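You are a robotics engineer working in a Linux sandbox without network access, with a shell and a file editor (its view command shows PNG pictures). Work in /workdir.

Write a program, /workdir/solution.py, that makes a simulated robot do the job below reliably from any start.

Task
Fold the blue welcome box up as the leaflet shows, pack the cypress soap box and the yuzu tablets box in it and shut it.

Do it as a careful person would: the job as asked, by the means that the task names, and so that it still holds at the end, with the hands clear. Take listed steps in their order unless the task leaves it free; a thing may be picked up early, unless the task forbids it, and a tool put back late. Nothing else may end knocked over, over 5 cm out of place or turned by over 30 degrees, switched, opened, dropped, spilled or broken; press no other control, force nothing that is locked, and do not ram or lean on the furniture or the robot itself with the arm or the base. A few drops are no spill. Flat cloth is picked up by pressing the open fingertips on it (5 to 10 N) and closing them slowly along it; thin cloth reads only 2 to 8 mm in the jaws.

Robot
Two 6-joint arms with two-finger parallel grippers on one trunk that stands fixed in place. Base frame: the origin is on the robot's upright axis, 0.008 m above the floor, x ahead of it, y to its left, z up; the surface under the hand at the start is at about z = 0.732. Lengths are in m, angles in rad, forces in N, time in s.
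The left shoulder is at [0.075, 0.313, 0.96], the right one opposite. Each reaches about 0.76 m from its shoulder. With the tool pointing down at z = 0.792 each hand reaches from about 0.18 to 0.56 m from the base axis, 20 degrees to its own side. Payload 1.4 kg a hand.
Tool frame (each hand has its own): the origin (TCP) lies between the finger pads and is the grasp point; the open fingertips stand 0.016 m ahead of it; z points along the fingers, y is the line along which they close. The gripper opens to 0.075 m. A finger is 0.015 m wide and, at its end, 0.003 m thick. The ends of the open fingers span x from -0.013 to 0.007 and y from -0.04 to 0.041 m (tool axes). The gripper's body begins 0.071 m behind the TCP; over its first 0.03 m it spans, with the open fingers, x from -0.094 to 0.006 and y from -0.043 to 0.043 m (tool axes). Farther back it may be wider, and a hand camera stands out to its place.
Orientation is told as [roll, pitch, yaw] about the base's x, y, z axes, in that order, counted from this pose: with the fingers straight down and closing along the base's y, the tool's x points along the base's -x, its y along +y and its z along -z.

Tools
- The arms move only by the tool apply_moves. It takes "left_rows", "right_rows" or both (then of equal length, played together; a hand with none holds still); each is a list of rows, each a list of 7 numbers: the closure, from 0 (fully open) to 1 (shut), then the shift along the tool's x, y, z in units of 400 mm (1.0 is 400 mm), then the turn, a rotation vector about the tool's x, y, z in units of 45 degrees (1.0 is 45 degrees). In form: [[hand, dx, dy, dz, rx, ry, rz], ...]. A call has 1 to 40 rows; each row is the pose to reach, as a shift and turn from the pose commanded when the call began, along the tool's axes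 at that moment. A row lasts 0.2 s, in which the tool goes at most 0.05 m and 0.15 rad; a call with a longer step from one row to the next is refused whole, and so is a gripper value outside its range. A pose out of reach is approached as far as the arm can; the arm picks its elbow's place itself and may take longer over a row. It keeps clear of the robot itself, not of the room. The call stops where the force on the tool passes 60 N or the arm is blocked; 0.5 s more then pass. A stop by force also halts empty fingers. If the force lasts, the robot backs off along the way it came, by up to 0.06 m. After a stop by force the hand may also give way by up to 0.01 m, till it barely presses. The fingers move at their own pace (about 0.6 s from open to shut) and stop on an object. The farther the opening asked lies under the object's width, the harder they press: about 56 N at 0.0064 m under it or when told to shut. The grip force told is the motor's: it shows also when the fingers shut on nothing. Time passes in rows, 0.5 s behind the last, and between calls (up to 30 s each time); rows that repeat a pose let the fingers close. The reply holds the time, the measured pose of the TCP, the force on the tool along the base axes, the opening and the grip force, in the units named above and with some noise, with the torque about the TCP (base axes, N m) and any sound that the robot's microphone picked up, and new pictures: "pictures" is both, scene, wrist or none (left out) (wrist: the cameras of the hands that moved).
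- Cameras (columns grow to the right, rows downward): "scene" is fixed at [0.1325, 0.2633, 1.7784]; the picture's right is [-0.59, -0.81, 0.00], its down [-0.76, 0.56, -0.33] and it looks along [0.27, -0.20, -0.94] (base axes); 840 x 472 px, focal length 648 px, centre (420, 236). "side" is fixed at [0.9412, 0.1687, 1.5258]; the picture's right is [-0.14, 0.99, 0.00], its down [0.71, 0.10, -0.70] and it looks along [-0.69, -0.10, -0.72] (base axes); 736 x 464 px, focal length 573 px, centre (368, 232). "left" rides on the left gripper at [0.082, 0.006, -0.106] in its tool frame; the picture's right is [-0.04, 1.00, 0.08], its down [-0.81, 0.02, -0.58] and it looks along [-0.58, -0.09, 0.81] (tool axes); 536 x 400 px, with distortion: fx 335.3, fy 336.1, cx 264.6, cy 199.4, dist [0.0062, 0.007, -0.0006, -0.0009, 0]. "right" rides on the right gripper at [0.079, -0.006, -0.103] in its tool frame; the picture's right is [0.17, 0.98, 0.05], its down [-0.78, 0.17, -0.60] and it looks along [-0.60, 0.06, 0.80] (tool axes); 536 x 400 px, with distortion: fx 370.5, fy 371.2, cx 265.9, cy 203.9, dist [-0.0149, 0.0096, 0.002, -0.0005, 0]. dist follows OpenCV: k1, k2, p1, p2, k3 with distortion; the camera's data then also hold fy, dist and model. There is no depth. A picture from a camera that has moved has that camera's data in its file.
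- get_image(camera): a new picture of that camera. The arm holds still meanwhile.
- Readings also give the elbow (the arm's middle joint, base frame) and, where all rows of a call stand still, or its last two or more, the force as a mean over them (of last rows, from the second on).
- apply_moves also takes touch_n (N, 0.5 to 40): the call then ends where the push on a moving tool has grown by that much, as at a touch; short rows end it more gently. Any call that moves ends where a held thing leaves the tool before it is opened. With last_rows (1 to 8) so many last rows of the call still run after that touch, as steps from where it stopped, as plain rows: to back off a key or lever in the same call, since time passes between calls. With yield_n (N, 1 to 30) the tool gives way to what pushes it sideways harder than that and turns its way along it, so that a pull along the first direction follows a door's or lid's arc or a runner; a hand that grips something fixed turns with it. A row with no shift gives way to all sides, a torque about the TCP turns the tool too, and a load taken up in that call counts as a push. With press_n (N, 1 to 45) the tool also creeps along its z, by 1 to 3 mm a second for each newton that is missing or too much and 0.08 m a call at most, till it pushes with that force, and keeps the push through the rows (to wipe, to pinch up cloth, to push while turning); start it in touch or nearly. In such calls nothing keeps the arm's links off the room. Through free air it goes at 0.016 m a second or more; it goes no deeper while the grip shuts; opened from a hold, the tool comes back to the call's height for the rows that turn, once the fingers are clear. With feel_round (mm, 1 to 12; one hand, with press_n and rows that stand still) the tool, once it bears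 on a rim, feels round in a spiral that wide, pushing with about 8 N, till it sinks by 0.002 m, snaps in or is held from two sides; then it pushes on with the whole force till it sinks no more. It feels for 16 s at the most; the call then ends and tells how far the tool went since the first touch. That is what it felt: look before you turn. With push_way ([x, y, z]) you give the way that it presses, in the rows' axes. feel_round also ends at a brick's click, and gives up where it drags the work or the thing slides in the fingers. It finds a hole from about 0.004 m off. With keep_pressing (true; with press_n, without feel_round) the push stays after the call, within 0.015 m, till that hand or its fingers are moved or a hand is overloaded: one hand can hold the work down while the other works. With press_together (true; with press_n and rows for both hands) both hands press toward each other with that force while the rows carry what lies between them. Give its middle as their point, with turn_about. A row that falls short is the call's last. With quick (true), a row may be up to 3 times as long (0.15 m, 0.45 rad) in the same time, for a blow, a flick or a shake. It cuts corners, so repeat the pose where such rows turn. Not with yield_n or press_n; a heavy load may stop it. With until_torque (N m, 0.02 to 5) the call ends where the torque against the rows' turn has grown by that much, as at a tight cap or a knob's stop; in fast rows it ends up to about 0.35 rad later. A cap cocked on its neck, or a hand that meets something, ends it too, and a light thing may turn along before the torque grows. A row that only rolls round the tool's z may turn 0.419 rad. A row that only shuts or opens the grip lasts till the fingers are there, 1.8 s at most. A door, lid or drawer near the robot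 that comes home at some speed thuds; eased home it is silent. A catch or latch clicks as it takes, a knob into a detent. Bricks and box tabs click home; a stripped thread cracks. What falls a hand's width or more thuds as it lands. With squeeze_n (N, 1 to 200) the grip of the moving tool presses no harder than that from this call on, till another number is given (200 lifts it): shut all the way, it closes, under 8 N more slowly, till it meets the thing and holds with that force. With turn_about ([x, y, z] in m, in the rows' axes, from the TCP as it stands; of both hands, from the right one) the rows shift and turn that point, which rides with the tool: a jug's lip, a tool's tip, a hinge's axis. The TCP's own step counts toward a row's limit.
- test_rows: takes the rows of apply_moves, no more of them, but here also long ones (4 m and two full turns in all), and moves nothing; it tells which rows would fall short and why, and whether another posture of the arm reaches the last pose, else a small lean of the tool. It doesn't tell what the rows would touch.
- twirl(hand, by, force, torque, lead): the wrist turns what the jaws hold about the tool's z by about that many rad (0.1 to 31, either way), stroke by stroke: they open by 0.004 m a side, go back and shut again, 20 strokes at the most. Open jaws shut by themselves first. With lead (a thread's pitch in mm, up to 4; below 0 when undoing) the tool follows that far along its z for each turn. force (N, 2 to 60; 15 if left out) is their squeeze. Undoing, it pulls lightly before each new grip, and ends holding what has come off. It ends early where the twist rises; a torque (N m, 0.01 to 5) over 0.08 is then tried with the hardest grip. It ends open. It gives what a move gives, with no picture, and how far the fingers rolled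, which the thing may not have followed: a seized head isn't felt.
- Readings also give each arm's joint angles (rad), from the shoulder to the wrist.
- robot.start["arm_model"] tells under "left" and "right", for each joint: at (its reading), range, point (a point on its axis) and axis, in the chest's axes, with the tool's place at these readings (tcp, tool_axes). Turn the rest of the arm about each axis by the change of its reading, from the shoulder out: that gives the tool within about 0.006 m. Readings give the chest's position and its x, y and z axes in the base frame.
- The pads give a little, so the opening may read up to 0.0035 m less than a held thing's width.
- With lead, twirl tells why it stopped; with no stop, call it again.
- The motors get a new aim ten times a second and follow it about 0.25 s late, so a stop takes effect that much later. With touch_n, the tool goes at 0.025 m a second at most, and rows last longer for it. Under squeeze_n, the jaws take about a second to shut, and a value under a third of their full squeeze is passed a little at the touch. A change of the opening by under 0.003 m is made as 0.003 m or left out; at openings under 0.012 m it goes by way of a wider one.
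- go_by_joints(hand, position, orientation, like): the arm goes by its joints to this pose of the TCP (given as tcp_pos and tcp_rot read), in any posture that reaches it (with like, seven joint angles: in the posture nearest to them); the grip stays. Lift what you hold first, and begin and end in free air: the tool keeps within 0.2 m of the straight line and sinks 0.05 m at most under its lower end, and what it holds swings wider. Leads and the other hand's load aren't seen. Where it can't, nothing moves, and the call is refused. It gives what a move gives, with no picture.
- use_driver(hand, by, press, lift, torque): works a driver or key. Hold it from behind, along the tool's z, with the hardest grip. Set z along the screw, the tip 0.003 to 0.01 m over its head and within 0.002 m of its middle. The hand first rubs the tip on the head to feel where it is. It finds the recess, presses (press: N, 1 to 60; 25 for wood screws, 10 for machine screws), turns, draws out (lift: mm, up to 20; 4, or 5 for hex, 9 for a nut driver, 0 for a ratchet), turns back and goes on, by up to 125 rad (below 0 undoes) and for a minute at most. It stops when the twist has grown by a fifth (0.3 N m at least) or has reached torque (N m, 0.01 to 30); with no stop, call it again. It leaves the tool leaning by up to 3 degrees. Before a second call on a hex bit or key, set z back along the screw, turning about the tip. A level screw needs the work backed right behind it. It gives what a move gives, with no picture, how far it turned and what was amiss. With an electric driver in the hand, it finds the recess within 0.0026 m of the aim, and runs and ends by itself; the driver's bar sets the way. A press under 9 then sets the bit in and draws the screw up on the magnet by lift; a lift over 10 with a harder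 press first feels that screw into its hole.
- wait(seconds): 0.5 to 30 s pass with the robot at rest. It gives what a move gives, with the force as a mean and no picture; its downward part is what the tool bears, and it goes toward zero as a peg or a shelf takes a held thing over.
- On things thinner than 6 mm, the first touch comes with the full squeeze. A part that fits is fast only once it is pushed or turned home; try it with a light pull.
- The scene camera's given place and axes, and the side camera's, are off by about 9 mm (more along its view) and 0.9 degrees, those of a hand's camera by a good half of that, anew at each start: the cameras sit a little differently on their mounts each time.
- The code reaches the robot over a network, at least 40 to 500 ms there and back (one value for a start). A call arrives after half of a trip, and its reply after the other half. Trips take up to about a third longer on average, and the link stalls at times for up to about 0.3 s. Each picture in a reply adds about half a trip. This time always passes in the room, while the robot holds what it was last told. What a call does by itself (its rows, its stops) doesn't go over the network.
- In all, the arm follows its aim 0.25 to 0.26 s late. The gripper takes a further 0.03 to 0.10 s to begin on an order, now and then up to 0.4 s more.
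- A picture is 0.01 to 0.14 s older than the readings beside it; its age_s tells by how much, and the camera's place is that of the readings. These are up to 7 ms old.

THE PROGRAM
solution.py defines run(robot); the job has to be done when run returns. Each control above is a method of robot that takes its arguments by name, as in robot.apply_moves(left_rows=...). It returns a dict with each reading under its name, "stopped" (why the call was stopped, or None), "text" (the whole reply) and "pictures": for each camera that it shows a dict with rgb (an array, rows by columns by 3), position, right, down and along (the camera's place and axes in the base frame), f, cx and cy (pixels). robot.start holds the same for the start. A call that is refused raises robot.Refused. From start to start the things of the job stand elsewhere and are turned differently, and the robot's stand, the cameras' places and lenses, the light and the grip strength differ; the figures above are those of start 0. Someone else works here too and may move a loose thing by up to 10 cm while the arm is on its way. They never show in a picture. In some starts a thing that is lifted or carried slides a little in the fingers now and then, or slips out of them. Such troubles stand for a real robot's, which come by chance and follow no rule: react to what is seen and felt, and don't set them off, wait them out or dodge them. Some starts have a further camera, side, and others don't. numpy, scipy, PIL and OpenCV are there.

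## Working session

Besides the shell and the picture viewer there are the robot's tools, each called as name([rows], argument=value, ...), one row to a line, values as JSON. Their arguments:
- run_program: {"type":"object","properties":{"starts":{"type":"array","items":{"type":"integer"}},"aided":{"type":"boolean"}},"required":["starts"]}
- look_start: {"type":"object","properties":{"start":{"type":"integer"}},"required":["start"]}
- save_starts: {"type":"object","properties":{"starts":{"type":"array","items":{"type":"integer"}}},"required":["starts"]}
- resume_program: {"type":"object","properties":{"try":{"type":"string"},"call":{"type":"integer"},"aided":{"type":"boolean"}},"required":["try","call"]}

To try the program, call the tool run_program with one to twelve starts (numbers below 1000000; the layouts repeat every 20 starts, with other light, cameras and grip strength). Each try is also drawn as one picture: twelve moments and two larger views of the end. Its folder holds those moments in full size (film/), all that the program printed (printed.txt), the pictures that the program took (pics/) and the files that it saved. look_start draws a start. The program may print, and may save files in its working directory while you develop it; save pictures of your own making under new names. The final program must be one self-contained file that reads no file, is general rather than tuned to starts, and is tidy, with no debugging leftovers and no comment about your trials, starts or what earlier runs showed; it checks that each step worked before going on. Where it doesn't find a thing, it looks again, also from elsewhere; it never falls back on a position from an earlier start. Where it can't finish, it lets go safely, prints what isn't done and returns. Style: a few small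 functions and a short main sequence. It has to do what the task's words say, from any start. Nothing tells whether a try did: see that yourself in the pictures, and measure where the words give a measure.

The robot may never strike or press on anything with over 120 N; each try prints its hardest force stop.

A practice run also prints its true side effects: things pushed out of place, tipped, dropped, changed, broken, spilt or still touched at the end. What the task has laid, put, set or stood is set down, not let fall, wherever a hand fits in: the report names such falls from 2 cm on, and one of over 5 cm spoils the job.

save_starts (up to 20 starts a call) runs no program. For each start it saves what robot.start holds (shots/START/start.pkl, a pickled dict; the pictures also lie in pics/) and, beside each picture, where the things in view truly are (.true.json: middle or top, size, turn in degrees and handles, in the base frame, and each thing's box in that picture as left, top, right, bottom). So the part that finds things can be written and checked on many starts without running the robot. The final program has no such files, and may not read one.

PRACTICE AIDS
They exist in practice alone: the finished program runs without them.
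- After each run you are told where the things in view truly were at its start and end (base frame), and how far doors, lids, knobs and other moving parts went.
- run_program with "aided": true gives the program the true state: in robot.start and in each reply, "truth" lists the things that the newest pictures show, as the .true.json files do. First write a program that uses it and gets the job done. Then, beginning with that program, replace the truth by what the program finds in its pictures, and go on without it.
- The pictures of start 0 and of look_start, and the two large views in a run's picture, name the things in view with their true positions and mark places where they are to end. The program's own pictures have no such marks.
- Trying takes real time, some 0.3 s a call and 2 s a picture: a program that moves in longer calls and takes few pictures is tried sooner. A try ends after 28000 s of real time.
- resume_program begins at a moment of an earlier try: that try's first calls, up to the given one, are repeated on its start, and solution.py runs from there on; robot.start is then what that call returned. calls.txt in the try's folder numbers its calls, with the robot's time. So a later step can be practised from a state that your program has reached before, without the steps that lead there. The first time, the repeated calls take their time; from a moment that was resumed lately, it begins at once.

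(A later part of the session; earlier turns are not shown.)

```bash
cd /workdir; cat src/z_main.py; cat src/g_fold.py
```

```text
# ---------------------------------------------------------------- the job

STEPS = [('finding the box', calibrate), ('making room', make_room), ('raising the front and back walls', raise_walls),
         ('folding the ears in', fold_ears), ('rolling the side walls', roll_sides), ('packing', pack),
         ('shutting the lid', shut)]


def run(robot):
    rig = Rig(robot)
    for n, (_, step) in enumerate(STEPS):
        try:
            step(rig)
        except (Trouble, robot.Refused) as trouble:
            print(f"Stopped, since {trouble}. Not done: {', '.join(name for name, _ in STEPS[n:])}.")
            with suppress(Trouble, robot.Refused):
                rig.retreat()
            return
    print('The box is folded, packed and shut.')


# ---------------------------------------------------------------- folding the tray

CORNER = (6.5, 0, 0)  # the fingertip's edge on the camera's side
SLANT = dict(out=25, spot=CORNER)


def cos(deg):
    return np.cos(np.radians(deg))


def sin(deg):
    return np.sin(np.radians(deg))


def on(panel, folds, *point):
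    """Where a point of a panel lies at these folds, and the panel's normal."""
    m = panel_poses(folds)[panel]
    return carry(m, point), m[:3, 2]


def attempt(rig, action, *args):
    """Carries an action out and leaves both hands parked; tells whether it ran to its end."""
    try:
        action(rig, *args)
        rig.park()
        return True
    except Trouble:
        rig.retreat()
        return False


def loose_parts(rig):
    """How the walls and the unfolded ears may stand now; while the lid is low, the box may as well rest on that."""
    folds = rig.folds
    if folds['back'] < 45:
        return [[{'back': deg, 'floor': tipped * deg} for deg in range(0, 46, 3) for tipped in (0, 1)]]
    walls = [angles(name, 66, 102) for name in ('back', 'front') if folds[name] > 45 and folds['right outer'] < 20]
    return walls + [angles(name, -48, 0, 6) for name in folds if 'ear' in name and folds[name] < 10]


def crease(rig, name, good, least, action, *args):
    """Repeats an action till the fold stays at a good angle; it has to keep the least one."""
    for _ in range(3):
        if rig.folds[name] >= good:
            return
        if rig.folds['right outer'] < 20:
            square(rig)
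        attempt(rig, action, *args)
        rig.look(*loose_parts(rig), angles(name, int(rig.folds[name]) - 9, 114))
    if rig.folds[name] < least:
        raise Trouble(f'the {name} flap stays at only {rig.folds[name]:.0f} degrees')


def slide(rig):
    """Slides the box with a fingertip of each hand, which pushes the harder the more it trails."""
    def touch(hand, s, spot):
        x, y, z = carry(rig.own(hand, between(rig.place, goal, s)), (*spot, CARD))
        return at(x, y, z, out=np.interp(y, (60, 190), (22, 14)), back=np.interp(x, (0, 120), (-19, 0)), spot=CORNER)

    def above(s):
        return [[shifted(touch(hand, s, spots[hand]), *shift) for shift in ((0, 30, 80), (0, 0, 12))] for hand in HANDS]

    rig.frame, goal = HOME, pose(p=(rig.goal, 0, TABLE))
    flaps = [spot for spot, lid in (((-30, 190), 180), ((25, 180), 45), ((25, 110), 45), ((75, 118), 8), ((165, 112), 8),
                                    ((-75, 118), 8)) if rig.folds['back'] < lid]
    spots = {hand: min(flaps, key=lambda spot: max(norm(touch(hand, s, spot)[0][:2, 3] - (-30, 160)) for s in (0, 1)))
             for hand in HANDS}
    rig.go('left', *above(0))
    length, drag = np.dot(gap(rig.place, goal), (1, 2)), np.zeros((2, 2))
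    end = 1.05 + 7 / length  # the fingertips creep on the card
    for s in (*np.linspace(0, end, 2 + int(length / 30)), end, end):
        ways = [touch(hand, s, spots[hand]) for hand in HANDS]
        rig.go('left', *(pushing(way, *push, -5) for way, push in zip(ways, drag)), step=8)
        drag = np.clip(drag + [.17 * rig.trail(hand)[:2] for hand in HANDS], -7, 7)
    rig.go('left', *([way, *up[::-1]] for way, up in zip(ways, above(end))), step=15)


def square(rig):
    """Brings the box to where it is to be worked on."""
    for _ in range(3):
        if rig.in_place():
            return
        attempt(rig, slide)
        rig.look(*loose_parts(rig))
    if not rig.in_place(3):
        raise Trouble('the box does not slide into place')


def hold(rig, hand, way):
    """Presses the box on the table."""
    touch = pushing(way, 0, 0, 0)
    rig.go(hand, [shifted(touch, 0, 50, 110), shifted(touch, 0, 0, 11)])
    rig.go(hand, [touch, way], step=6)


def let_go(rig, hand):
    rig.go(hand, [shifted(rig.here(hand), *shift) for shift in ((0, 0, 0), (0, 0, 15), (0, 50, 110))], step=25)


def flap_hold(drag=0.):
    return at(0, 170, CARD, out=40, width=OPEN, spot=CORNER, push=(drag, 0, -30))


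def pry(rig, hand, x, y):
    """Starts a crease: one finger pins the floor at x, y while the other grips the flap's cut edge and levers it up."""
    def way(tilt, z, span=OPEN, force=0.):
        way = at(x, y, z, back=np.sign(x) * tilt, spot=(0, -np.sign(x) * span / 2, 0), push=(0, 0, -force))
        return opened(way, OPEN if span == OPEN else 20)

    level = -np.degrees(CARD / OPEN)
    rig.go(hand, [way(level, 110), way(level, 12)])
    rig.go(hand, [way(level, CARD), way(level, CARD, OPEN, 36)], step=4)
    rig.go(hand, way(level, CARD, 71, 36), hold=4, squeeze_n=22)
    rig.go(hand, [way(tilt, CARD, 71 - tilt ** 2 / 450, 36) for tilt in range(5, 36, 5)], hold=10)
    rig.go(hand, [way(20, CARD, 69, 30), way(20, CARD, OPEN, 30)], hold=2)
    rig.go(hand, [way(15, CARD), way(15, 40), way(0, 110)], step=15, squeeze_n=200)


def fold_back(rig, hand):
    """Swings the back wall over, with a finger under the lid's wing."""
    def way(deg, force=0.):
        reach, drop = np.interp(deg, (20, 90, 130, 170), (146, 145, 132, 130)), np.interp(deg, (90, 130), (15, 0))
        return at(51.5 + reach * cos(deg), 98, reach * sin(deg) - drop, out=50, push=(-force * sin(deg), 0, force * cos(deg)))

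    hold(rig, OTHER[hand], flap_hold())
    rig.go(hand, [at(*p, out=50) for p in ((30, 210, 140), (170, 180, 110), (202, 165, 20), (202, 98, 20))])
    rig.go(hand, [way(deg, 1.5) for deg in range(22, 143, 8)], hold=25)
    rig.go(hand, [way(deg) for deg in range(142, 65, -10)] + [at(120, 210, 140, out=50), PARK])
    let_go(rig, OTHER[hand])


def fold_front(rig, hand):
    """Swings the front wall over, with a finger under its edge."""
    def way(deg, force=0.):
        return at(-54 - 58 * cos(deg), -50, 58 * sin(deg) - np.interp(deg, (15, 45), (12, 9)), **SLANT,
                  back=np.interp(deg, (30, 90), (18, 0)), push=(force, 0, force * cos(deg) / 2))

    hold(rig, OTHER[hand], flap_hold())
    rig.go(hand, [shifted(way(15), *shift) for shift in ((0, 120, 120), (-6, 0, 50), (-6, 0, 0))])
    rig.go(hand, [way(deg, 3) for deg in range(15, 96, 8)], flap_hold(-3), step=5)
    rig.go(hand, [at(-32, -50, 48, **SLANT, push=(4, 0, 0)), wall_way(-1, 135, 3)], step=5)
    press_home(rig, hand, -1, 149)


def wall_way(s, deg, force=0.):
    """A fingertip on the outside of the back wall (s = 1) or of the front wall."""
    return at(s * (51.5 + 46 * cos(deg) + 3 * sin(deg)), 25 if s > 0 else -50, 1.5 + 46 * sin(deg) - 1.5 * cos(deg), **SLANT,
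              push=(-s * force * sin(deg), 0, force * cos(deg)))


def to_wall(s, y=25):
    behind, before = ((20, 215, 150), (150, 200, 120), (150, 130, 45), (150, y, 45)), ((-95, 0, 110), (-95, -50, 45))
    return [at(*p, **SLANT) for p in (behind if s > 0 else before)]


def press_home(rig, hand, s, deg):
    """Presses a wall that leans inward down to that angle till its crease has set, and takes both hands away."""
    force = 4.
    for _ in range(6):
        rig.go(hand, wall_way(s, deg, force), flap_hold(4 * s), step=5, hold=3)
        force = np.clip(force + np.clip(rig.trail(hand) @ wall_way(s, deg, 1)[1][1:], -7, 7), 0, 34)
    back = [wall_way(s, deg) for deg in range(135, 110 if s > 0 else 70, -10)]
    rig.go(hand, [wall_way(s, 135, 3), *back, *to_wall(s)[::-1], PARK], flap_hold())
    let_go(rig, OTHER[hand])


def press_wall(rig, hand, s):
    hold(rig, OTHER[hand], flap_hold())
    rig.go(hand, to_wall(s))
    rig.go(hand, [wall_way(s, deg, 3) for deg in range(115 if s > 0 else 75, 136, 10)], flap_hold(3 * s))
    press_home(rig, hand, s, 154)


def raise_walls(rig):
    crease(rig, 'back', 13, 9, pry, 'left', 36, 104)
    rig.goal = np.clip(rig.goal + 45, 330, HOME[0, 3])
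    crease(rig, 'front', 13, 9, pry, 'right', -38, 45)
    crease(rig, 'back', 60, 50, fold_back, 'left')
    rig.goal = HOME[0, 3]
    crease(rig, 'front', 55, 55, fold_front, 'left')
    crease(rig, 'front', 82, 74, press_wall, 'left', -1)
    crease(rig, 'back', 82, 74, press_wall, 'left', 1)


def fold_ear(rig, hand, wall):
    """Swings an ear in from below, while the other hand's open jaws hold the floor and keep the walls upright."""
    def way(deg, force=0., reach=36.):
        point, normal = on(f'left {wall} ear', {wall: rig.folds[wall], f'left {wall} ear': deg}, s * 68, 90 + reach, -3)
        return at(*point, yaw=80, out=22, back=np.interp(deg, (0, 150), (25, 30 if s > 0 else -15)),
                  push=force * normal if deg < 90 else (0, -force, 0))

    s, start = 1 if wall == 'back' else -1, min(-35, rig.folds[f'{hand} {wall} ear'] - 28)
    hold(rig, OTHER[hand], at(4, 42, CARD, out=35, back=13, width=54, spot=CORNER, push=(0, 0, -24)))
    rig.go(hand, [shifted(way(start), 0, 80, 100), shifted(way(start + 10, 0, 70), 0, 0, 20), way(start)])
    rig.go(hand, [way(deg, 2) for deg in (*range(-15, 136, 15), 152)], hold=20)
    rig.go(hand, [way(deg) for deg in (130, 110, 90, 70)] + [shifted(way(70), 0, 70, 60), PARK])
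    let_go(rig, OTHER[hand])


def fold_ears(rig):
    for hand in HANDS:
        for wall in ('back', 'front'):
            crease(rig, f'{hand} {wall} ear', 75, 62, fold_ear, hand, wall)


def grip_front(rig, hand, grip=at(-53, 45, 25, out=30, back=2)):
    """Takes the front wall between the jaws, sets it upright and, if need be, the box straight."""
    wide = opened(shifted(grip, 1.5 - 45 * cos(rig.folds['front']), 0, 0), 30)
    rig.go(hand, [shifted(wide, 0, 50, 90), wide])
    rig.go(hand, opened(wide, 0), hold=3, squeeze_n=30)
    rig.go(hand, grip)
    if not rig.in_place():
        rig.frame = rig.place = HOME
        rig.go(hand, grip, step=10)
    rig.go(hand, pushing(grip, 0, 0, -10))
    rig.folds['front'] = 90.
    rig.look(hands=[OTHER[hand]])


def free_front(rig, hand):
    wide = opened(shifted(rig.here(hand), -5, 0, 0), 20)
    rig.go(hand, rig.here(hand), hold=2)
    rig.go(hand, [wide] * 3 + [shifted(wide, 0, 20, 70 - wide[0][2, 3]), shifted(wide, -30, 140, 70), PARK], squeeze_n=200)


def lift_way(deg, force=0.):
    """A finger's flank under the edge of the side flap."""
    point, normal = on('left outer', {'left outer': deg}, -30, 214.6, -1.5)
    width = np.interp(deg, (35, 85), (0, 68))
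    return at(*point, yaw=0, lean=18, out=min(45, 100 - deg), width=width, spot=(6.5, -5.5 - width / 2, -22),
              push=force * (normal + (deg < 55) * rx(90) @ normal))


def roll_way(deg, width=68.):
    """One fingertip on the inner wall as it turns over the upright outer wall, which stands between the jaws."""
    top = min(88, .85 * deg)
    point, normal = on('left inner', {'left outer': 90, 'left top': top, 'left inner': deg - top}, -30, 196, -2)
    return at(*point, yaw=0, lean=18, out=np.interp(deg, (0, 60), (10, 0)), width=width, spot=(6.5, -width / 2, 0),
              push=2.5 * normal)


def astride(y, z, width, force=0., out=0.):
    """The jaws astride a side wall, with the outer fingertip at y and z."""
    return at(-28, y, z, yaw=0, lean=18, out=out, width=width, spot=(6.5, width / 2, 0), push=(0, 0, -force))


def lift_side(rig, hand):
    """Gets a finger under a side flap, while the other hand lifts the box, and creases the flap."""
    grip = rig.here(OTHER[hand])
    rig.go(hand, [shifted(lift_way(11), 0, 40, z) for z in (80, 0)], shifted(grip, 0, 0, 30))
    rig.go(hand, lift_way(11))
    rig.go(hand, [lift_way(15, 1), lift_way(25, 1)], [grip, pushing(grip, 0, 0, -14)])
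    rig.go(hand, [lift_way(deg, 1) for deg in (35, 45, 55, 65, 75)], hold=5)
    rig.go(hand, [lift_way(55), shifted(lift_way(35), 0, 30, 0), shifted(lift_way(35), 0, 30, 70)])


def turn_side_over(rig, hand):
    """Turns a creased side flap up and over, whether it is still straight or has been rolled before."""
    outer = rig.folds[hand + ' outer']
    if rig.folds[hand + ' top'] + rig.folds[hand + ' inner'] < 55:
        rig.go(hand, [shifted(lift_way(15), 0, y, z) for y, z in ((40, 90), (40, 0), (0, 0))])
        rig.go(hand, [lift_way(deg, 1) for deg in (25, 35, 45, 55, 65, 75, 85, 90)])
        rig.go(hand, [roll_way(deg) for deg in range(15, 91, 15)])
        rig.go(hand, [roll_way(105), roll_way(120)])
        rig.go(hand, [roll_way(deg, width) for deg, width in np.linspace((120, 62), (135, 37), 5)])
    else:
        rig.go(hand, [astride(180, z, OPEN, out=45) for z in (110, 46 * sin(outer))])
        rig.go(hand, [astride(95 + 48 * cos(deg), 47 * sin(deg), OPEN, out=45) for deg in np.linspace(outer, 92, 4)], step=10)
        rig.go(hand, [*[astride(93, 47, 50, out=45)] * 3, astride(93, 47, 50, out=20),
                      roll_way(108, 47), roll_way(122, 43), roll_way(135, 37)], step=6)
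    rig.go(hand, [astride(96, 30, 24, 2)] * 3 + [astride(96, 14, 27, 4)], step=6, hold=3)
    if rig.trail(hand)[2] < -10:
        raise Trouble('the inner wall does not go down')


def side_states(hand):
    """How a side flap may stand: rolled, straight or sprung back."""
    sprung = [(outer, *rest) for outer in range(0, 71, 5) for rest in ((0, 0), (35, 5), (55, 18), (55, 60), (30, 62))]
    return [dict(zip((hand + ' outer', hand + ' top', hand + ' inner'), state)) for state in [(90, 90, 90)] + sprung]


def roll_side(rig, hand):
    """Rolls a side flap over the ears, pinches it and draws it down, so that its tab finds the slot."""
    grip_front(rig, OTHER[hand])
    if rig.folds[hand + ' outer'] < 22:
        lift_side(rig, hand)
    if rig.folds[OTHER[hand] + ' outer'] < 82:  # the ear of a leaning wall stands too high for the roll
        rig.go(hand, to_wall(1, 50) + [at(74, 50, 45, **SLANT)], hold=3)
        rig.go(hand, to_wall(1, 50)[::-1])
    rig.go(hand, PARK)
    rig.look(angles('back', 72, 96), side_states(hand), hands=[hand])
    turn_side_over(rig, hand)
    rig.go(hand, opened(astride(96, 15, 12), 0), hold=8, squeeze_n=50)
    if not 6 < rig.arms[hand].width < 13:
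        raise Trouble('the side wall does not close up')
    rig.go(hand, astride(97, 15, 14), hold=2)
    for squeeze in (9, 13, 18):  # the lightest grip that closes the wall can still slide down its outside
        if rig.arms[hand].width > 10.5:
            rig.go(hand, opened(astride(96, 15, 12), 0), hold=4, squeeze_n=squeeze)
    rig.go(hand, opened(astride(96, 8, 12, 28), 0), step=2, hold=8)
    rig.go(hand, opened(astride(96, 10, 12), 0))
    rig.go(hand, [*[astride(105, 10, 30)] * 3, astride(105, 90, 30), at(-40, 200, 130, yaw=0), PARK], squeeze_n=200)
    free_front(rig, OTHER[hand])


def seat(rig, hand):
    """Presses a rolled side down, so that its tab clicks home."""
    top = at(-10, 89, 61, back=15)
    above = [shifted(top, -20, 60, 50), shifted(top, 0, 0, 35), shifted(top, 0, 0, 9)]
    rig.go(hand, above)
    rig.go(hand, pushing(top, 0, 0, -28), step=6, hold=3)
    rig.go(hand, [top, *above[::-1]])


def roll_sides(rig):
    for hand in ('right', 'left'):
        rig.heard, seated = '', rig.folds[hand + ' outer'] > 82
        for _ in range(6):
            if not seated:
                action = seat if rig.folds[hand + ' outer'] > 82 else roll_side
                attempt(rig, action, hand)
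                rig.look(side_states(hand))
                seated = action == seat and rig.folds[hand + ' outer'] > 82 and 'click' in rig.heard
        if not seated:
            raise Trouble(f'the tab of the {hand} side has not clicked home')
```

```bash
cd /workdir; cat src/a_geo.py src/b_box.py src/d_arm.py src/e_rig.py
```

```text
"""Folds the mailer box, packs the two small boxes in it and shuts it.

Lengths are in mm, angles in degrees, forces in N; poses are 4x4 matrices. The box frame lies on the table under the
middle of the box's floor, with x toward the lid. Moves are written for the left hand and mirrored for the right.
"""
import re
from collections import namedtuple
from contextlib import suppress
from itertools import product

import cv2
import numpy as np
from scipy.ndimage import uniform_filter1d
from scipy.spatial.transform import Rotation

inv, norm = np.linalg.inv, np.linalg.norm
HANDS = ('left', 'right')
SIDE = {'left': 1, 'right': -1}
OTHER = {'left': 'right', 'right': 'left'}
DOWN = np.diag([-1., 1., -1.])


def turn(axis, deg):
    x, y, z = axis
    k = np.array([[0, -z, y], [z, 0, -x], [-y, x, 0]], float)
    a = np.radians(deg)
    return np.eye(3) + np.sin(a) * k + (1 - np.cos(a)) * k @ k


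def rx(deg):
    return turn((1, 0, 0), deg)


def ry(deg):
    return turn((0, 1, 0), deg)


def rz(deg):
    return turn((0, 0, 1), deg)


def from_vec(v):
    n = norm(v)
    return turn(np.asarray(v) / n, n) if n > 1e-12 else np.eye(3)


def to_vec(r):
    return Rotation.from_matrix(r).as_rotvec(degrees=True)


def pose(r=np.eye(3), p=(0, 0, 0)):
    m = np.eye(4)
    m[:3, :3], m[:3, 3] = r, p
    return m


def nudge(v):
    """The pose for a shift v[:3] and a rotation vector v[3:]."""
    return pose(from_vec(v[3:6]), v[:3])


def about(point, axis, deg):
    r = turn(axis, deg)
    return pose(r, point - r @ point)


def carry(m, points):
    return np.asarray(points, float) @ m[:3, :3].T + m[:3, 3]


def between(a, b, s):
    return pose(a[:3, :3] @ from_vec(s * to_vec(a[:3, :3].T @ b[:3, :3])), a[:3, 3] * (1 - s) + b[:3, 3] * s)


def gap(a, b):
    """The distance and the angle between two poses."""
    return norm(a[:3, 3] - b[:3, 3]), norm(to_vec(a[:3, :3].T @ b[:3, :3]))


def read_pose(reply, hand):
    r = Rotation.from_euler('xyz', reply[hand + '_tcp_rot']).as_matrix()
    return pose(r @ DOWN, 1000 * np.array(reply[hand + '_tcp_pos']))


def camera_pose(pic):
    r = Rotation.from_matrix(np.stack([pic['right'], pic['down'], pic['along']], 1)).as_matrix()
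    return pose(r, 1000 * np.array(pic['position']))


def project(pic, cam, points):
    p = (np.asarray(points, float) - cam[:3, 3]) @ cam[:3, :3]
    z = np.maximum(p[..., 2], 1.)
    x, y = p[..., 0] / z, p[..., 1] / z
    k1, k2, p1, p2 = pic.get('dist', np.zeros(5))[:4]
    r = np.minimum(x * x + y * y, 2.)
    f, near = 1 + k1 * r + k2 * r * r, r < 2
    x, y = (x * f + near * (2 * p1 * x * y + p2 * (r + 2 * x * x)),
            y * f + near * (p1 * (r + 2 * y * y) + 2 * p2 * x * y))
    return np.stack([pic['f'] * x + pic['cx'] - .5, pic.get('fy', pic['f']) * y + pic['cy'] - .5], -1)


def sample(image, uv):
    uv = np.clip(uv, -1e4, 1e4).astype(np.float32)
    return cv2.remap(image, uv[..., 0], uv[..., 1], cv2.INTER_LINEAR)


def solve(residuals, sigma, tolerance, x):
    """Robust least squares with a prior of zero +- sigma: the parameters and their information matrix."""
    prior = np.diag(np.power(sigma, -2.))
    for _ in range(3):
        r = residuals(x)
        j = np.stack([(residuals(x + .01 * e) - r) / .01 for e in np.eye(len(x))], 1)
        weighted = j.T / (1 + (r / tolerance) ** 2)
        information = weighted @ j + prior
        x = x - np.linalg.solve(information, weighted @ r + prior @ x)
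    return x, information


# ---------------------------------------------------------------- the box's shape

CARD = 3.


def cut_blank():
    """name: (parent, a point on the crease, the crease's axis, outline) for each panel of the flat blank."""
    def both(half):
        return half + [(x, -y) for x, y in half[::-1]]

    tuck = [(209, 77.3), (238, 77.3), (246.5, 76), (254.5, 70.8), (259.6, 62.7), (260.9, 54)]
    ear = [(54.8, 90), (54.8, 134.7), (57.8, 137.7), (91.7, 137.7), (106, 113.2), (107.9, 90)]
    wing = [(111.2, 82.2), (117.6, 99.8), (128.1, 112.1), (140, 121.9), (155, 131.1), (185.9, 131.1), (202.4, 82.2)]
    panels = {'floor': (None, (0, 1, 0), both([(51.5, 93.2), (-51.5, 93.2)])),
              'front': ('floor', (0, 1, 0), both([(-51.5, 90), (-109.4, 90)])),
              'back': ('floor', (0, -1, 0), both([(51.5, 90), (109.5, 90)])),
              'lid': ('back', (0, -1, 0), both([(109.5, 82.2), (209, 82.2)])),
              'tuck': ('lid', (0, -1, 0), both(tuck))}
    for hand, s in SIDE.items():
        for name, parent, outline in (
                ('front ear', 'front', [(-x, y) for x, y in ear]), ('back ear', 'back', ear), ('wing', 'lid', wing),
                ('outer', 'floor', [(-52.8, 93.2), (-52.8, 151.4), (52.8, 151.4), (52.8, 93.2)]),
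                ('top', hand + ' outer', [(-49, 151.4), (-49, 158.1), (49, 158.1), (49, 151.4)]),
                ('inner', hand + ' top', [(-48.8, 158.1), (-46, 214.6), (46, 214.6), (48.8, 158.1)])):
            panels[f'{hand} {name}'] = (parent, (s, 0, 0), [(x, s * y) for x, y in outline])
    return {name: (parent, np.r_[outline[0], 0.], axis, np.c_[outline, np.zeros(len(outline))])
            for name, (parent, axis, outline) in panels.items()}


PANELS = cut_blank()


def card_surfaces():
    """The planes that bound the panels (plane, blue or not, panel) and points on their rims (point, tangent, panel)."""
    planes, rims = [], []
    for n, (name, (_, _, _, outline)) in enumerate(PANELS.items()):
        creases = [(p, axis) for other, (parent, p, axis, _) in PANELS.items() if name in (other, parent)]
        planes += [(0, 0, s, -CARD / 2, 1, n) for s in (1, -1)]
        for a, b in zip(outline, np.roll(outline, 1, 0)):
            along = (b - a) / norm(b - a)
            out = np.cross(along, (0, 0, 1))
            out *= np.sign(out @ (a - outline.mean(0)))
            planes.append((*out, -out @ a, any(norm(np.cross([a - p, b - p], axis)) < .1 for p, axis in creases), n))
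            rims += [(*p[:2], s * CARD / 2, *along, n) for s in (1, -1)
                     for p in np.linspace(a, b, int(norm(b - a) / 5) + 2)[1:-1]]
    planes, rims = np.array(planes), np.array(rims)
    return planes[:, :4], planes[:, 4] > 0, planes[:, 5].astype(int), rims[:, :3], rims[:, 3:6], rims[:, 6].astype(int)


PLANES, PLANE_BLUE, PLANE_PANEL, RIM, RIM_ALONG, RIM_PANEL = card_surfaces()


def panel_poses(folds):
    """Each panel's pose in the box frame at these angles of the creases."""
    poses = {None: pose(p=(0, 0, CARD / 2))}
    for name, (parent, point, axis, _) in PANELS.items():
        poses[name] = poses[parent] @ about(point, axis, folds[name]) if folds.get(name) else poses[parent]
    return {name: poses[name] for name in PANELS}


def outlines(place, folds):
    return [carry(place @ m, PANELS[name][3]) for name, m in panel_poses(folds).items()]


def rim_points(folds, which, ahead=0.):
    m = np.array(list(panel_poses(folds).values()))[RIM_PANEL[which]]
    return np.einsum('nij,nj->ni', m[:, :3, :3], RIM[which] + ahead * RIM_ALONG[which]) + m[:, :3, 3]


def meets_blue(folds, eye, rays):
    """Whether each ray first meets a blue face of the card, and not a brown cut edge or nothing."""
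    planes = np.einsum('ni,nij->nj', PLANES, inv(list(panel_poses(folds).values()))[PLANE_PANEL])
    slope = (planes[:, :3] @ rays.T).astype(np.float32) + 1e-9
    depth = -(planes @ np.r_[eye, 1]).astype(np.float32)[:, None] / slope
    nearest, blue = np.full(len(rays), np.inf), np.zeros(len(rays), bool)
    for n in range(len(PANELS)):
        own = PLANE_PANEL == n
        entries = np.where(slope[own] < 0, depth[own], 0)
        entry = entries.max(0)
        hit = entry < np.minimum(nearest, np.where(slope[own] > 0, depth[own], np.inf).min(0))
        nearest[hit], blue[hit] = entry[hit], PLANE_BLUE[own][entries[:, hit].argmax(0)]
    return blue


# ---------------------------------------------------------------- the arms

TIP = 16.3
OPEN = 75.
MIRROR = np.diag([1., -1., 1., 1.])
JOINTS = [0, 1, 3, 4, 5, 6]
MASSES = np.array([.1, 1.47, .98, .47, .4, .65])  # kg, of the link behind each joint
SAG = np.array([0, .05, .05, .35, .1, 0])  # degrees per N m that the joints' readings miss
PLAY = np.array([0, 0, 0, .12, .1, 0])
STIFFNESS = np.array([80, 80, 80, 30, 15, 15])  # N m per rad
ERRORS = np.array([2] * 6 + [15] * 3 + [1] * 3 + [3, 3, 6] + [.5] * 3)  # of the joints, the base and the camera's mount
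Row = namedtuple('Row', 'q tool tip effort')


class Trouble(Exception):
    """A step has gone wrong."""


class Arm:
    """An arm's kinematics, its calibration and what it was last told."""

    def __init__(self, start, hand):
        model, chest = start['arm_model'][hand], np.array(start['chest position'])
        self.zero, self.range = (np.degrees(model[k])[JOINTS] for k in ('at', 'range'))
        self.points = 1000 * (np.array(model['point'])[JOINTS] + chest)
        self.axes = np.array([a / norm(a) for a in np.array(model['axis'])[JOINTS]])
        self.tool = pose(Rotation.from_matrix(np.array(model['tool_axes']).T).as_matrix(), 1000 * (model['tcp'] + chest))
        self.hand, self.offsets, self.base, self.mount = hand, np.zeros(6), np.eye(4), np.eye(4)
        self.read(start)
        self.settle(self.width)

    def read(self, reply):
        rounded = np.degrees(reply[self.hand + '_joint angles'])[JOINTS]
        self.q = self.inverse(read_pose(reply, self.hand), rounded)[0]
        self.width = 1000 * reply[self.hand + '_gripper_width']

    def settle(self, width):
        """Takes the measured pose as the commanded one, as the robot does after a stop."""
        self.told = Row(self.q, self.forward(self.q)[0], self.tip(), np.r_[width, 0, 0, 0])

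    def fall_short(self, before, miss):
        """Takes the last row back toward the one before, by the distance and the angle that the robot has refused."""
        s = min(1, np.dot(miss, (1, 2)) / (np.dot(gap(before.tool, self.told.tool), (1, 2)) + 1e-6))
        q = self.told.q * (1 - s) + before.q * s
        self.told = self.told._replace(q=q, tool=self.forward(q)[0], tip=between(self.told.tip, before.tip, s))

    def forward(self, q):
        """The tool's pose, and a point and the axis of each joint."""
        m, points, axes = np.eye(4), [], []
        for point, axis, deg in zip(self.points, self.axes, q - self.zero):
            m = m @ about(point, axis, deg)
            points.append(carry(m, point))
            axes.append(m[:3, :3] @ axis)
        return m @ self.tool, np.array(points), np.array(axes)

    def inverse(self, goal, q):
        """The joint angles near q for a pose of the tool, and by how much they miss it."""
        for _ in range(30):
            m, points, axes = self.forward(q)
            miss = np.r_[goal[:3, 3] - m[:3, 3], 3 * to_vec(goal[:3, :3] @ m[:3, :3].T)]
            if norm(miss) < .02:
                break
            j = np.vstack([np.radians(np.cross(axes, m[:3, 3] - points)).T, 3 * axes.T])
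            step = np.linalg.solve(j.T @ j + 1e-3 * np.eye(6), j.T @ miss)
            q = np.clip(q + step * min(1, 25 / np.abs(step).max()), *self.range.T)
        return q, norm(miss)

    def bend(self, q):
        """How far the joints give under the arm's own weight, beyond their readings."""
        tool, p, axes = self.forward(q)
        middles = np.array([p[1], *(p[1:4] + p[2:5]) / 2, p[5], carry(tool, (-44, 0, -85))])
        load = np.array([np.cross(MASSES[j:] @ (middles[j:] - p[j]), (0, 0, -.00981)) @ axes[j] for j in range(6)])
        return SAG * load + PLAY * np.tanh(load / .03)

    def tip(self):
        """The true pose of the point between the fingertips."""
        return self.base @ self.forward(self.q + self.offsets + self.bend(self.q))[0] @ pose(p=(0, 0, TIP))

    def bracket(self, pic):
        """The camera's pose on the tool, as its data give it."""
        return inv(self.forward(self.q)[0]) @ camera_pose(pic)

    def camera(self, pic):
        return self.tip() @ pose(p=(0, 0, -TIP)) @ self.bracket(pic) @ self.mount

    def command(self, tip, push, q):
        """The joint angles to ask for so that the tip is at that pose and pushes with that force, and the miss."""
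        tip = inv(self.base) @ tip
        true, miss = self.inverse(tip @ pose(p=(0, 0, -TIP)), q + self.offsets)
        _, points, axes = self.forward(true)
        torques = np.cross(axes, tip[:3, 3] - points) @ (push @ self.base[:3, :3]) / 1000
        return true - self.offsets - self.bend(true - self.offsets) + torques * (np.degrees(1 / STIFFNESS) + SAG), miss

    def row(self, tip, effort, q):
        q, miss = self.command(tip, effort[1:], q)
        if miss > 60:
            raise Trouble(f'a pose is out of the {self.hand} hand\'s reach')
        return Row(q, self.forward(q)[0], tip, effort)

    def encode(self, row):
        m = inv(self.told.tool) @ row.tool
        return np.r_[np.clip(1 - row.effort[0] / OPEN, 0, 1), m[:3, 3] / 400, to_vec(m[:3, :3]) / 45].tolist()

    def room(self, tip):
        """The margin that a pose of the tip leaves to the joints' limits and to the stand's beam."""
        q, miss = self.command(tip, np.zeros(3), np.array([0., 40, 80, 50, 90, 0]))
        parts = carry(self.forward(q)[0], [(-44, 0, -78), (90, 0, -118)])
        beam = np.hypot(parts[:, 0] - 145, np.maximum(parts[:, 2] - 880, 0)) - (79, 55)
        return min(*(q - self.range[:, 0]), *(self.range[:, 1] - q), *beam) - miss

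    def calibrate(self, sightings, place):
        """Fits the joints' offsets, the base and the camera's mount to pictures of the flat blank."""
        def camera(x, q, bracket):
            return nudge(x[6:12]) @ inv(place) @ self.forward(q + x[:6])[0] @ bracket @ nudge(x[12:])

        def misses(x):
            slips = [(weight, inv(seen) @ camera(x, q, bracket)) for q, bracket, seen, weight in fits]
            return np.concatenate([weight @ np.r_[m[:3, 3], to_vec(m[:3, :3])] for weight, m in slips])

        x, fits = np.zeros(18), []
        for q, bracket, pic in sightings:
            fit = fit_camera(View(pic, place @ camera(x, q, bracket)), place, (1, 4) if len(fits) > 3 else (1, 4, 12))
            if fit:
                spread = .64 * inv(fit[1]) + np.diag([.3] * 3 + [.08] * 3) ** 2
                fits.append((q, bracket, fit[0], np.linalg.cholesky(inv(spread)).T))
                x, _ = solve(misses, ERRORS, 3 if len(fits) > 4 else 100, x)
        if len(fits) < 6 or np.median(np.abs(misses(x))) > 2:
            return None
        return x[:6], place @ nudge(x[6:12]) @ inv(place), nudge(x[12:])


# ---------------------------------------------------------------- moving and looking

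def at(x, y, z, yaw=-90., out=0., back=0., lean=0., width=0., spot=(0, 0, 0), push=(0, 0, 0)):
    """A waypoint: the pose that puts a spot near the tip (tool axes) at x, y, z, and the effort (opening and push).

    The hand leans toward its own side by out, toward the robot by back and toward its camera by lean."""
    tip = pose(ry(-back) @ rx(-out) @ rz(yaw) @ ry(-lean) @ DOWN, (x, y, z)) @ pose(p=np.negative(spot))
    return tip, np.r_[width, push].astype(float)


def shifted(way, *shift):
    return pose(p=shift) @ way[0], way[1]


def pushing(way, *push):
    return way[0], np.r_[way[1][0], push]


def opened(way, width):
    return way[0], np.r_[width, way[1][1:]]


def mirrored(hand, m):
    return m if hand == 'left' else MIRROR @ m @ MIRROR


TABLE = 740.
HOME = pose(p=(380, 0, TABLE))  # where the box is folded
PARK = at(-105, 225, 175, yaw=-60, out=20, width=OPEN)
AWAY = at(-180, 530, 210, yaw=-30, width=OPEN)


class Rig:
    """The robot with its arms and cameras, and the box as it was last seen."""

    def __init__(self, robot):
        self.robot, self.arms = robot, {hand: Arm(robot.start, hand) for hand in HANDS}
        self.scene = camera_pose(robot.start['pictures']['scene'])
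        self.frame, self.place, self.folds, self.heard = HOME, HOME, dict.fromkeys(PANELS, 0.), ''
        self.goal = HOME[0, 3]

    def in_place(self, slack=1):
        """Whether the box lies straight ahead, at the distance that is its goal for now."""
        off = self.place[0, 3] - self.goal, self.place[1, 3], gap(self.place, HOME)[1]
        return np.abs(np.divide(off, (12, 20, 4))).max() < slack

    def own(self, hand, m):
        """A pose as it is written in that hand's waypoints."""
        return mirrored(hand, inv(self.frame) @ m)

    def here(self, hand):
        """The hand's last waypoint, without its push."""
        told = self.arms[hand].told
        return pushing((self.own(hand, told.tip), told.effort), 0, 0, 0)

    def trail(self, hand):
        """How far the hand has stayed short of its last waypoint."""
        return (self.here(hand)[0] - self.own(hand, self.arms[hand].tip()))[:3, 3]

    def room(self, hand, way):
        return self.arms[hand].room(self.frame @ mirrored(hand, way[0]))

    def plan(self, ways, step):
        """Rows, each for all hands that move, on straight lines through the waypoints."""
        rows = [{hand: self.arms[hand].told for hand in ways}]
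        for i in range(max(map(len, ways.values()))):
            was, goals = rows[-1], {}
            for hand, way in ways.items():
                tip, (width, x, y, z) = way[min(i, len(way) - 1)]
                goals[hand] = self.frame @ mirrored(hand, tip), np.r_[width, self.frame[:3, :3] @ (x, SIDE[hand] * y, z)]
            count = 1 + int(max(max(*np.divide(gap(was[hand].tip, tip), (step, 7)), norm((effort - was[hand].effort)[1:]) / 6)
                                for hand, (tip, effort) in goals.items()))
            for s in np.arange(1, count + 1) / count:
                rows.append({hand: self.arms[hand].row(between(was[hand].tip, tip, s),
                                                       was[hand].effort * (1 - s) + effort * s, rows[-1][hand].q)
                             for hand, (tip, effort) in goals.items()})
        return rows[1:]

    def bridge(self, rows):
        """The rows with more of them between those that lie too far apart for the robot."""
        out = [{hand: self.arms[hand].told for hand in rows[0]}]
        for row in rows:
            was = out[-1]
            count = 1 + int(max(max(np.divide(gap(was[hand].tool, r.tool), (45, 7.8))) for hand, r in row.items()))
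            for s in np.arange(1, count + 1) / count:
                angles = {hand: was[hand].q * (1 - s) + r.q * s for hand, r in row.items()}
                out.append({hand: row[hand]._replace(q=q, tool=self.arms[hand].forward(q)[0]) for hand, q in angles.items()})
        return out[1:]

    def go(self, hand, way, other=None, step=35., hold=0, **options):
        """Moves a hand, and with it the other one, through waypoints and holds the last for so many rows."""
        rows = self.plan({h: w if isinstance(w, list) else [w] for h, w in ((hand, way), (OTHER[hand], other)) if w}, step)
        rows += rows[-1:] * hold
        while rows:
            rows, options = self.play(self.bridge(rows), options), {}

    def play(self, rows, options):
        """Sends one call's worth of rows and gives those that remain."""
        told = {hand: arm.told for hand, arm in self.arms.items()}
        reply = self.robot.apply_moves(**{hand + '_rows': [self.arms[hand].encode(row[hand]) for row in rows[:40]]
                                          for hand in rows[0]}, **options)
        text, steps = reply['text'], [{**told, **row} for row in [told, *rows]]
        ended = re.search(r'(?:in |\()row (\d+)', text)
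        done = int(ended.group(1)) if ended else min(40, len(rows))
        self.heard += ' '.join(re.findall(r'heard.*', text))
        for hand, arm in self.arms.items():
            arm.read(reply)
            arm.told = steps[done][hand]
            short = re.search(hand + r' hand out of reach.*?short by ([\d.]+) m and ([\d.]+) rad', text)
            if reply['stopped']:
                arm.settle(arm.told.effort[0])
            elif short:
                arm.fall_short(steps[done - 1][hand], np.array(short.groups(), float) * (1000, 57.3))
        if reply['stopped'] and 'left the tool' in text:
            return steps[done + 1:] or steps[-1:]
        if reply['stopped'] or ended and any(gap(self.arms[h].told.tip, row.tip)[0] > 15 for h, row in rows[-1].items()):
            raise Trouble(f"a move has ended early ({reply['stopped'] or 'out of reach'})")
        return [] if ended else rows[40:]

    def park(self, way=PARK):
        self.frame = HOME
        self.go('left', way, way, hold=1, squeeze_n=200)
        for hand, arm in self.arms.items():
            if np.greater(gap(arm.told.tip, arm.tip()), (9, 4)).any():
                arm.settle(OPEN)
                self.go(hand, way, hold=1)

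    def retreat(self):
        """Lowers a small box that is still held, lets go and lifts both hands off the work."""
        self.frame, ways = HOME, []
        for hand, arm in self.arms.items():
            if arm.width > arm.told.effort[0] + 35:
                self.go(hand, shifted(self.here(hand), 0, 0, 5 - self.here(hand)[0][2, 3]), step=10)
            slack = self.own(hand, arm.tip()), np.r_[min(OPEN, arm.width + 10), 0, 0, 0]
            ways.append([slack] * 4 + [shifted(slack, 0, 0, max(0, 130 - slack[0][2, 3]))])
        self.go('left', *ways, squeeze_n=200)
        self.park()

    def view(self, camera):
        pic = self.robot.get_image(camera=camera)['pictures'][camera]
        return View(pic, self.scene if camera == 'scene' else self.arms[camera].camera(pic))

    def look(self, *choices, hands=HANDS):
        """Sees where the box is and how it is folded, and makes its frame that of the next moves."""
        views = [self.view(camera) for camera in ('scene', *hands)]
        self.place, self.folds, count = track_box(views, self.place, self.folds, choices)
        self.frame = self.place
        if count < 80:
            raise Trouble('the box is not to be seen')


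def angles(name, low, high, step=3):
    return [{name: deg} for deg in range(low, high + 1, step)]


def find_blank(rig):
    """Finds the flat blank in the scene camera, and that camera's true pose over it."""
    for way in (AWAY, shifted(AWAY, 150, -100, 50), PARK):
        rig.park(way)
        view = rig.view('scene')
        place, score = search_box(view, pose(p=(340, 0, TABLE)), {}, 280, range(-70, 71, 2))
        fit = score > .55 and fit_camera(view, place, [1])
        if fit:
            rig.place, rig.scene = place, place @ fit[0]
            return
    raise Trouble('the flat box is not to be seen')


SURVEY = [(-90, 10, 0, 150), (-90, -20, 20, 90), (-60, 0, -15, 150), (-30, 25, 0, 90), (0, 0, 10, 150), (0, 45, -15, 150),
          (0, -20, -15, 90), (40, 25, 20, 90), (45, 55, -10, 150), (80, 55, 20, 100), (80, 20, 0, 150), (80, 25, 30, 150)]


def survey(rig, hand):
    """Pictures of the blank from a hand's camera at each of SURVEY's yaws, leans and heights."""
    arm, pic, sightings = rig.arms[hand], rig.view(hand).pic, []
    eye = pose(p=(0, 0, -TIP)) @ arm.bracket(pic)

    def in_view(way):
        uv = project(pic, inv(rig.place) @ HOME @ mirrored(hand, way[0]) @ eye, RIM) / pic['rgb'].shape[1::-1]
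        return np.all((uv > .04) & (uv < (.96, .75)), 1).sum()

    for yaw, out, back, z in SURVEY:
        ways = [at(x - HOME[0, 3], y, z, yaw, out, back, width=OPEN)
                for x in range(240, 450, 40) for y in range(-120, 330, 40) if np.hypot(x, y) < 450]
        way = next((w for w in sorted(ways, key=in_view, reverse=True) if rig.room(hand, w) > 8), None)
        if way:
            rig.go(hand, way, hold=2)
            pic = rig.view(hand).pic
            sightings.append((arm.q + arm.bend(arm.q), arm.bracket(pic), pic))
    rig.go(hand, [at(-60, 250, 190, yaw=20, width=OPEN), AWAY])
    return sightings


def calibrate(rig):
    """Finds the blank and measures both arms' errors against it."""
    for _ in range(3):
        find_blank(rig)
        fits = {hand: arm.calibrate(survey(rig, hand), rig.place) for hand, arm in rig.arms.items()}
        now = track_box([rig.view('scene')], rig.place, {}, [])[0]
        if all(fits.values()) and gap(now, rig.place)[0] < 2:
            break
    else:
        raise Trouble('the arms could not be measured against the box')
    for hand, arm in rig.arms.items():
        arm.offsets, arm.base, arm.mount = fits[hand]
    tip = HOME @ at(-60, 0, 50)[0]
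    read = [arm.row(mirrored(hand, tip), np.zeros(4), arm.q).tool[:2, 3] for hand, arm in rig.arms.items()]
    centred = pose(p=(*np.mean(read, 0) - tip[:2, 3], 0))
    rig.place, rig.scene = centred @ rig.place, centred @ rig.scene
    for arm in rig.arms.values():
        arm.base = centred @ arm.base
        arm.told = arm.told._replace(tip=arm.tip())
```

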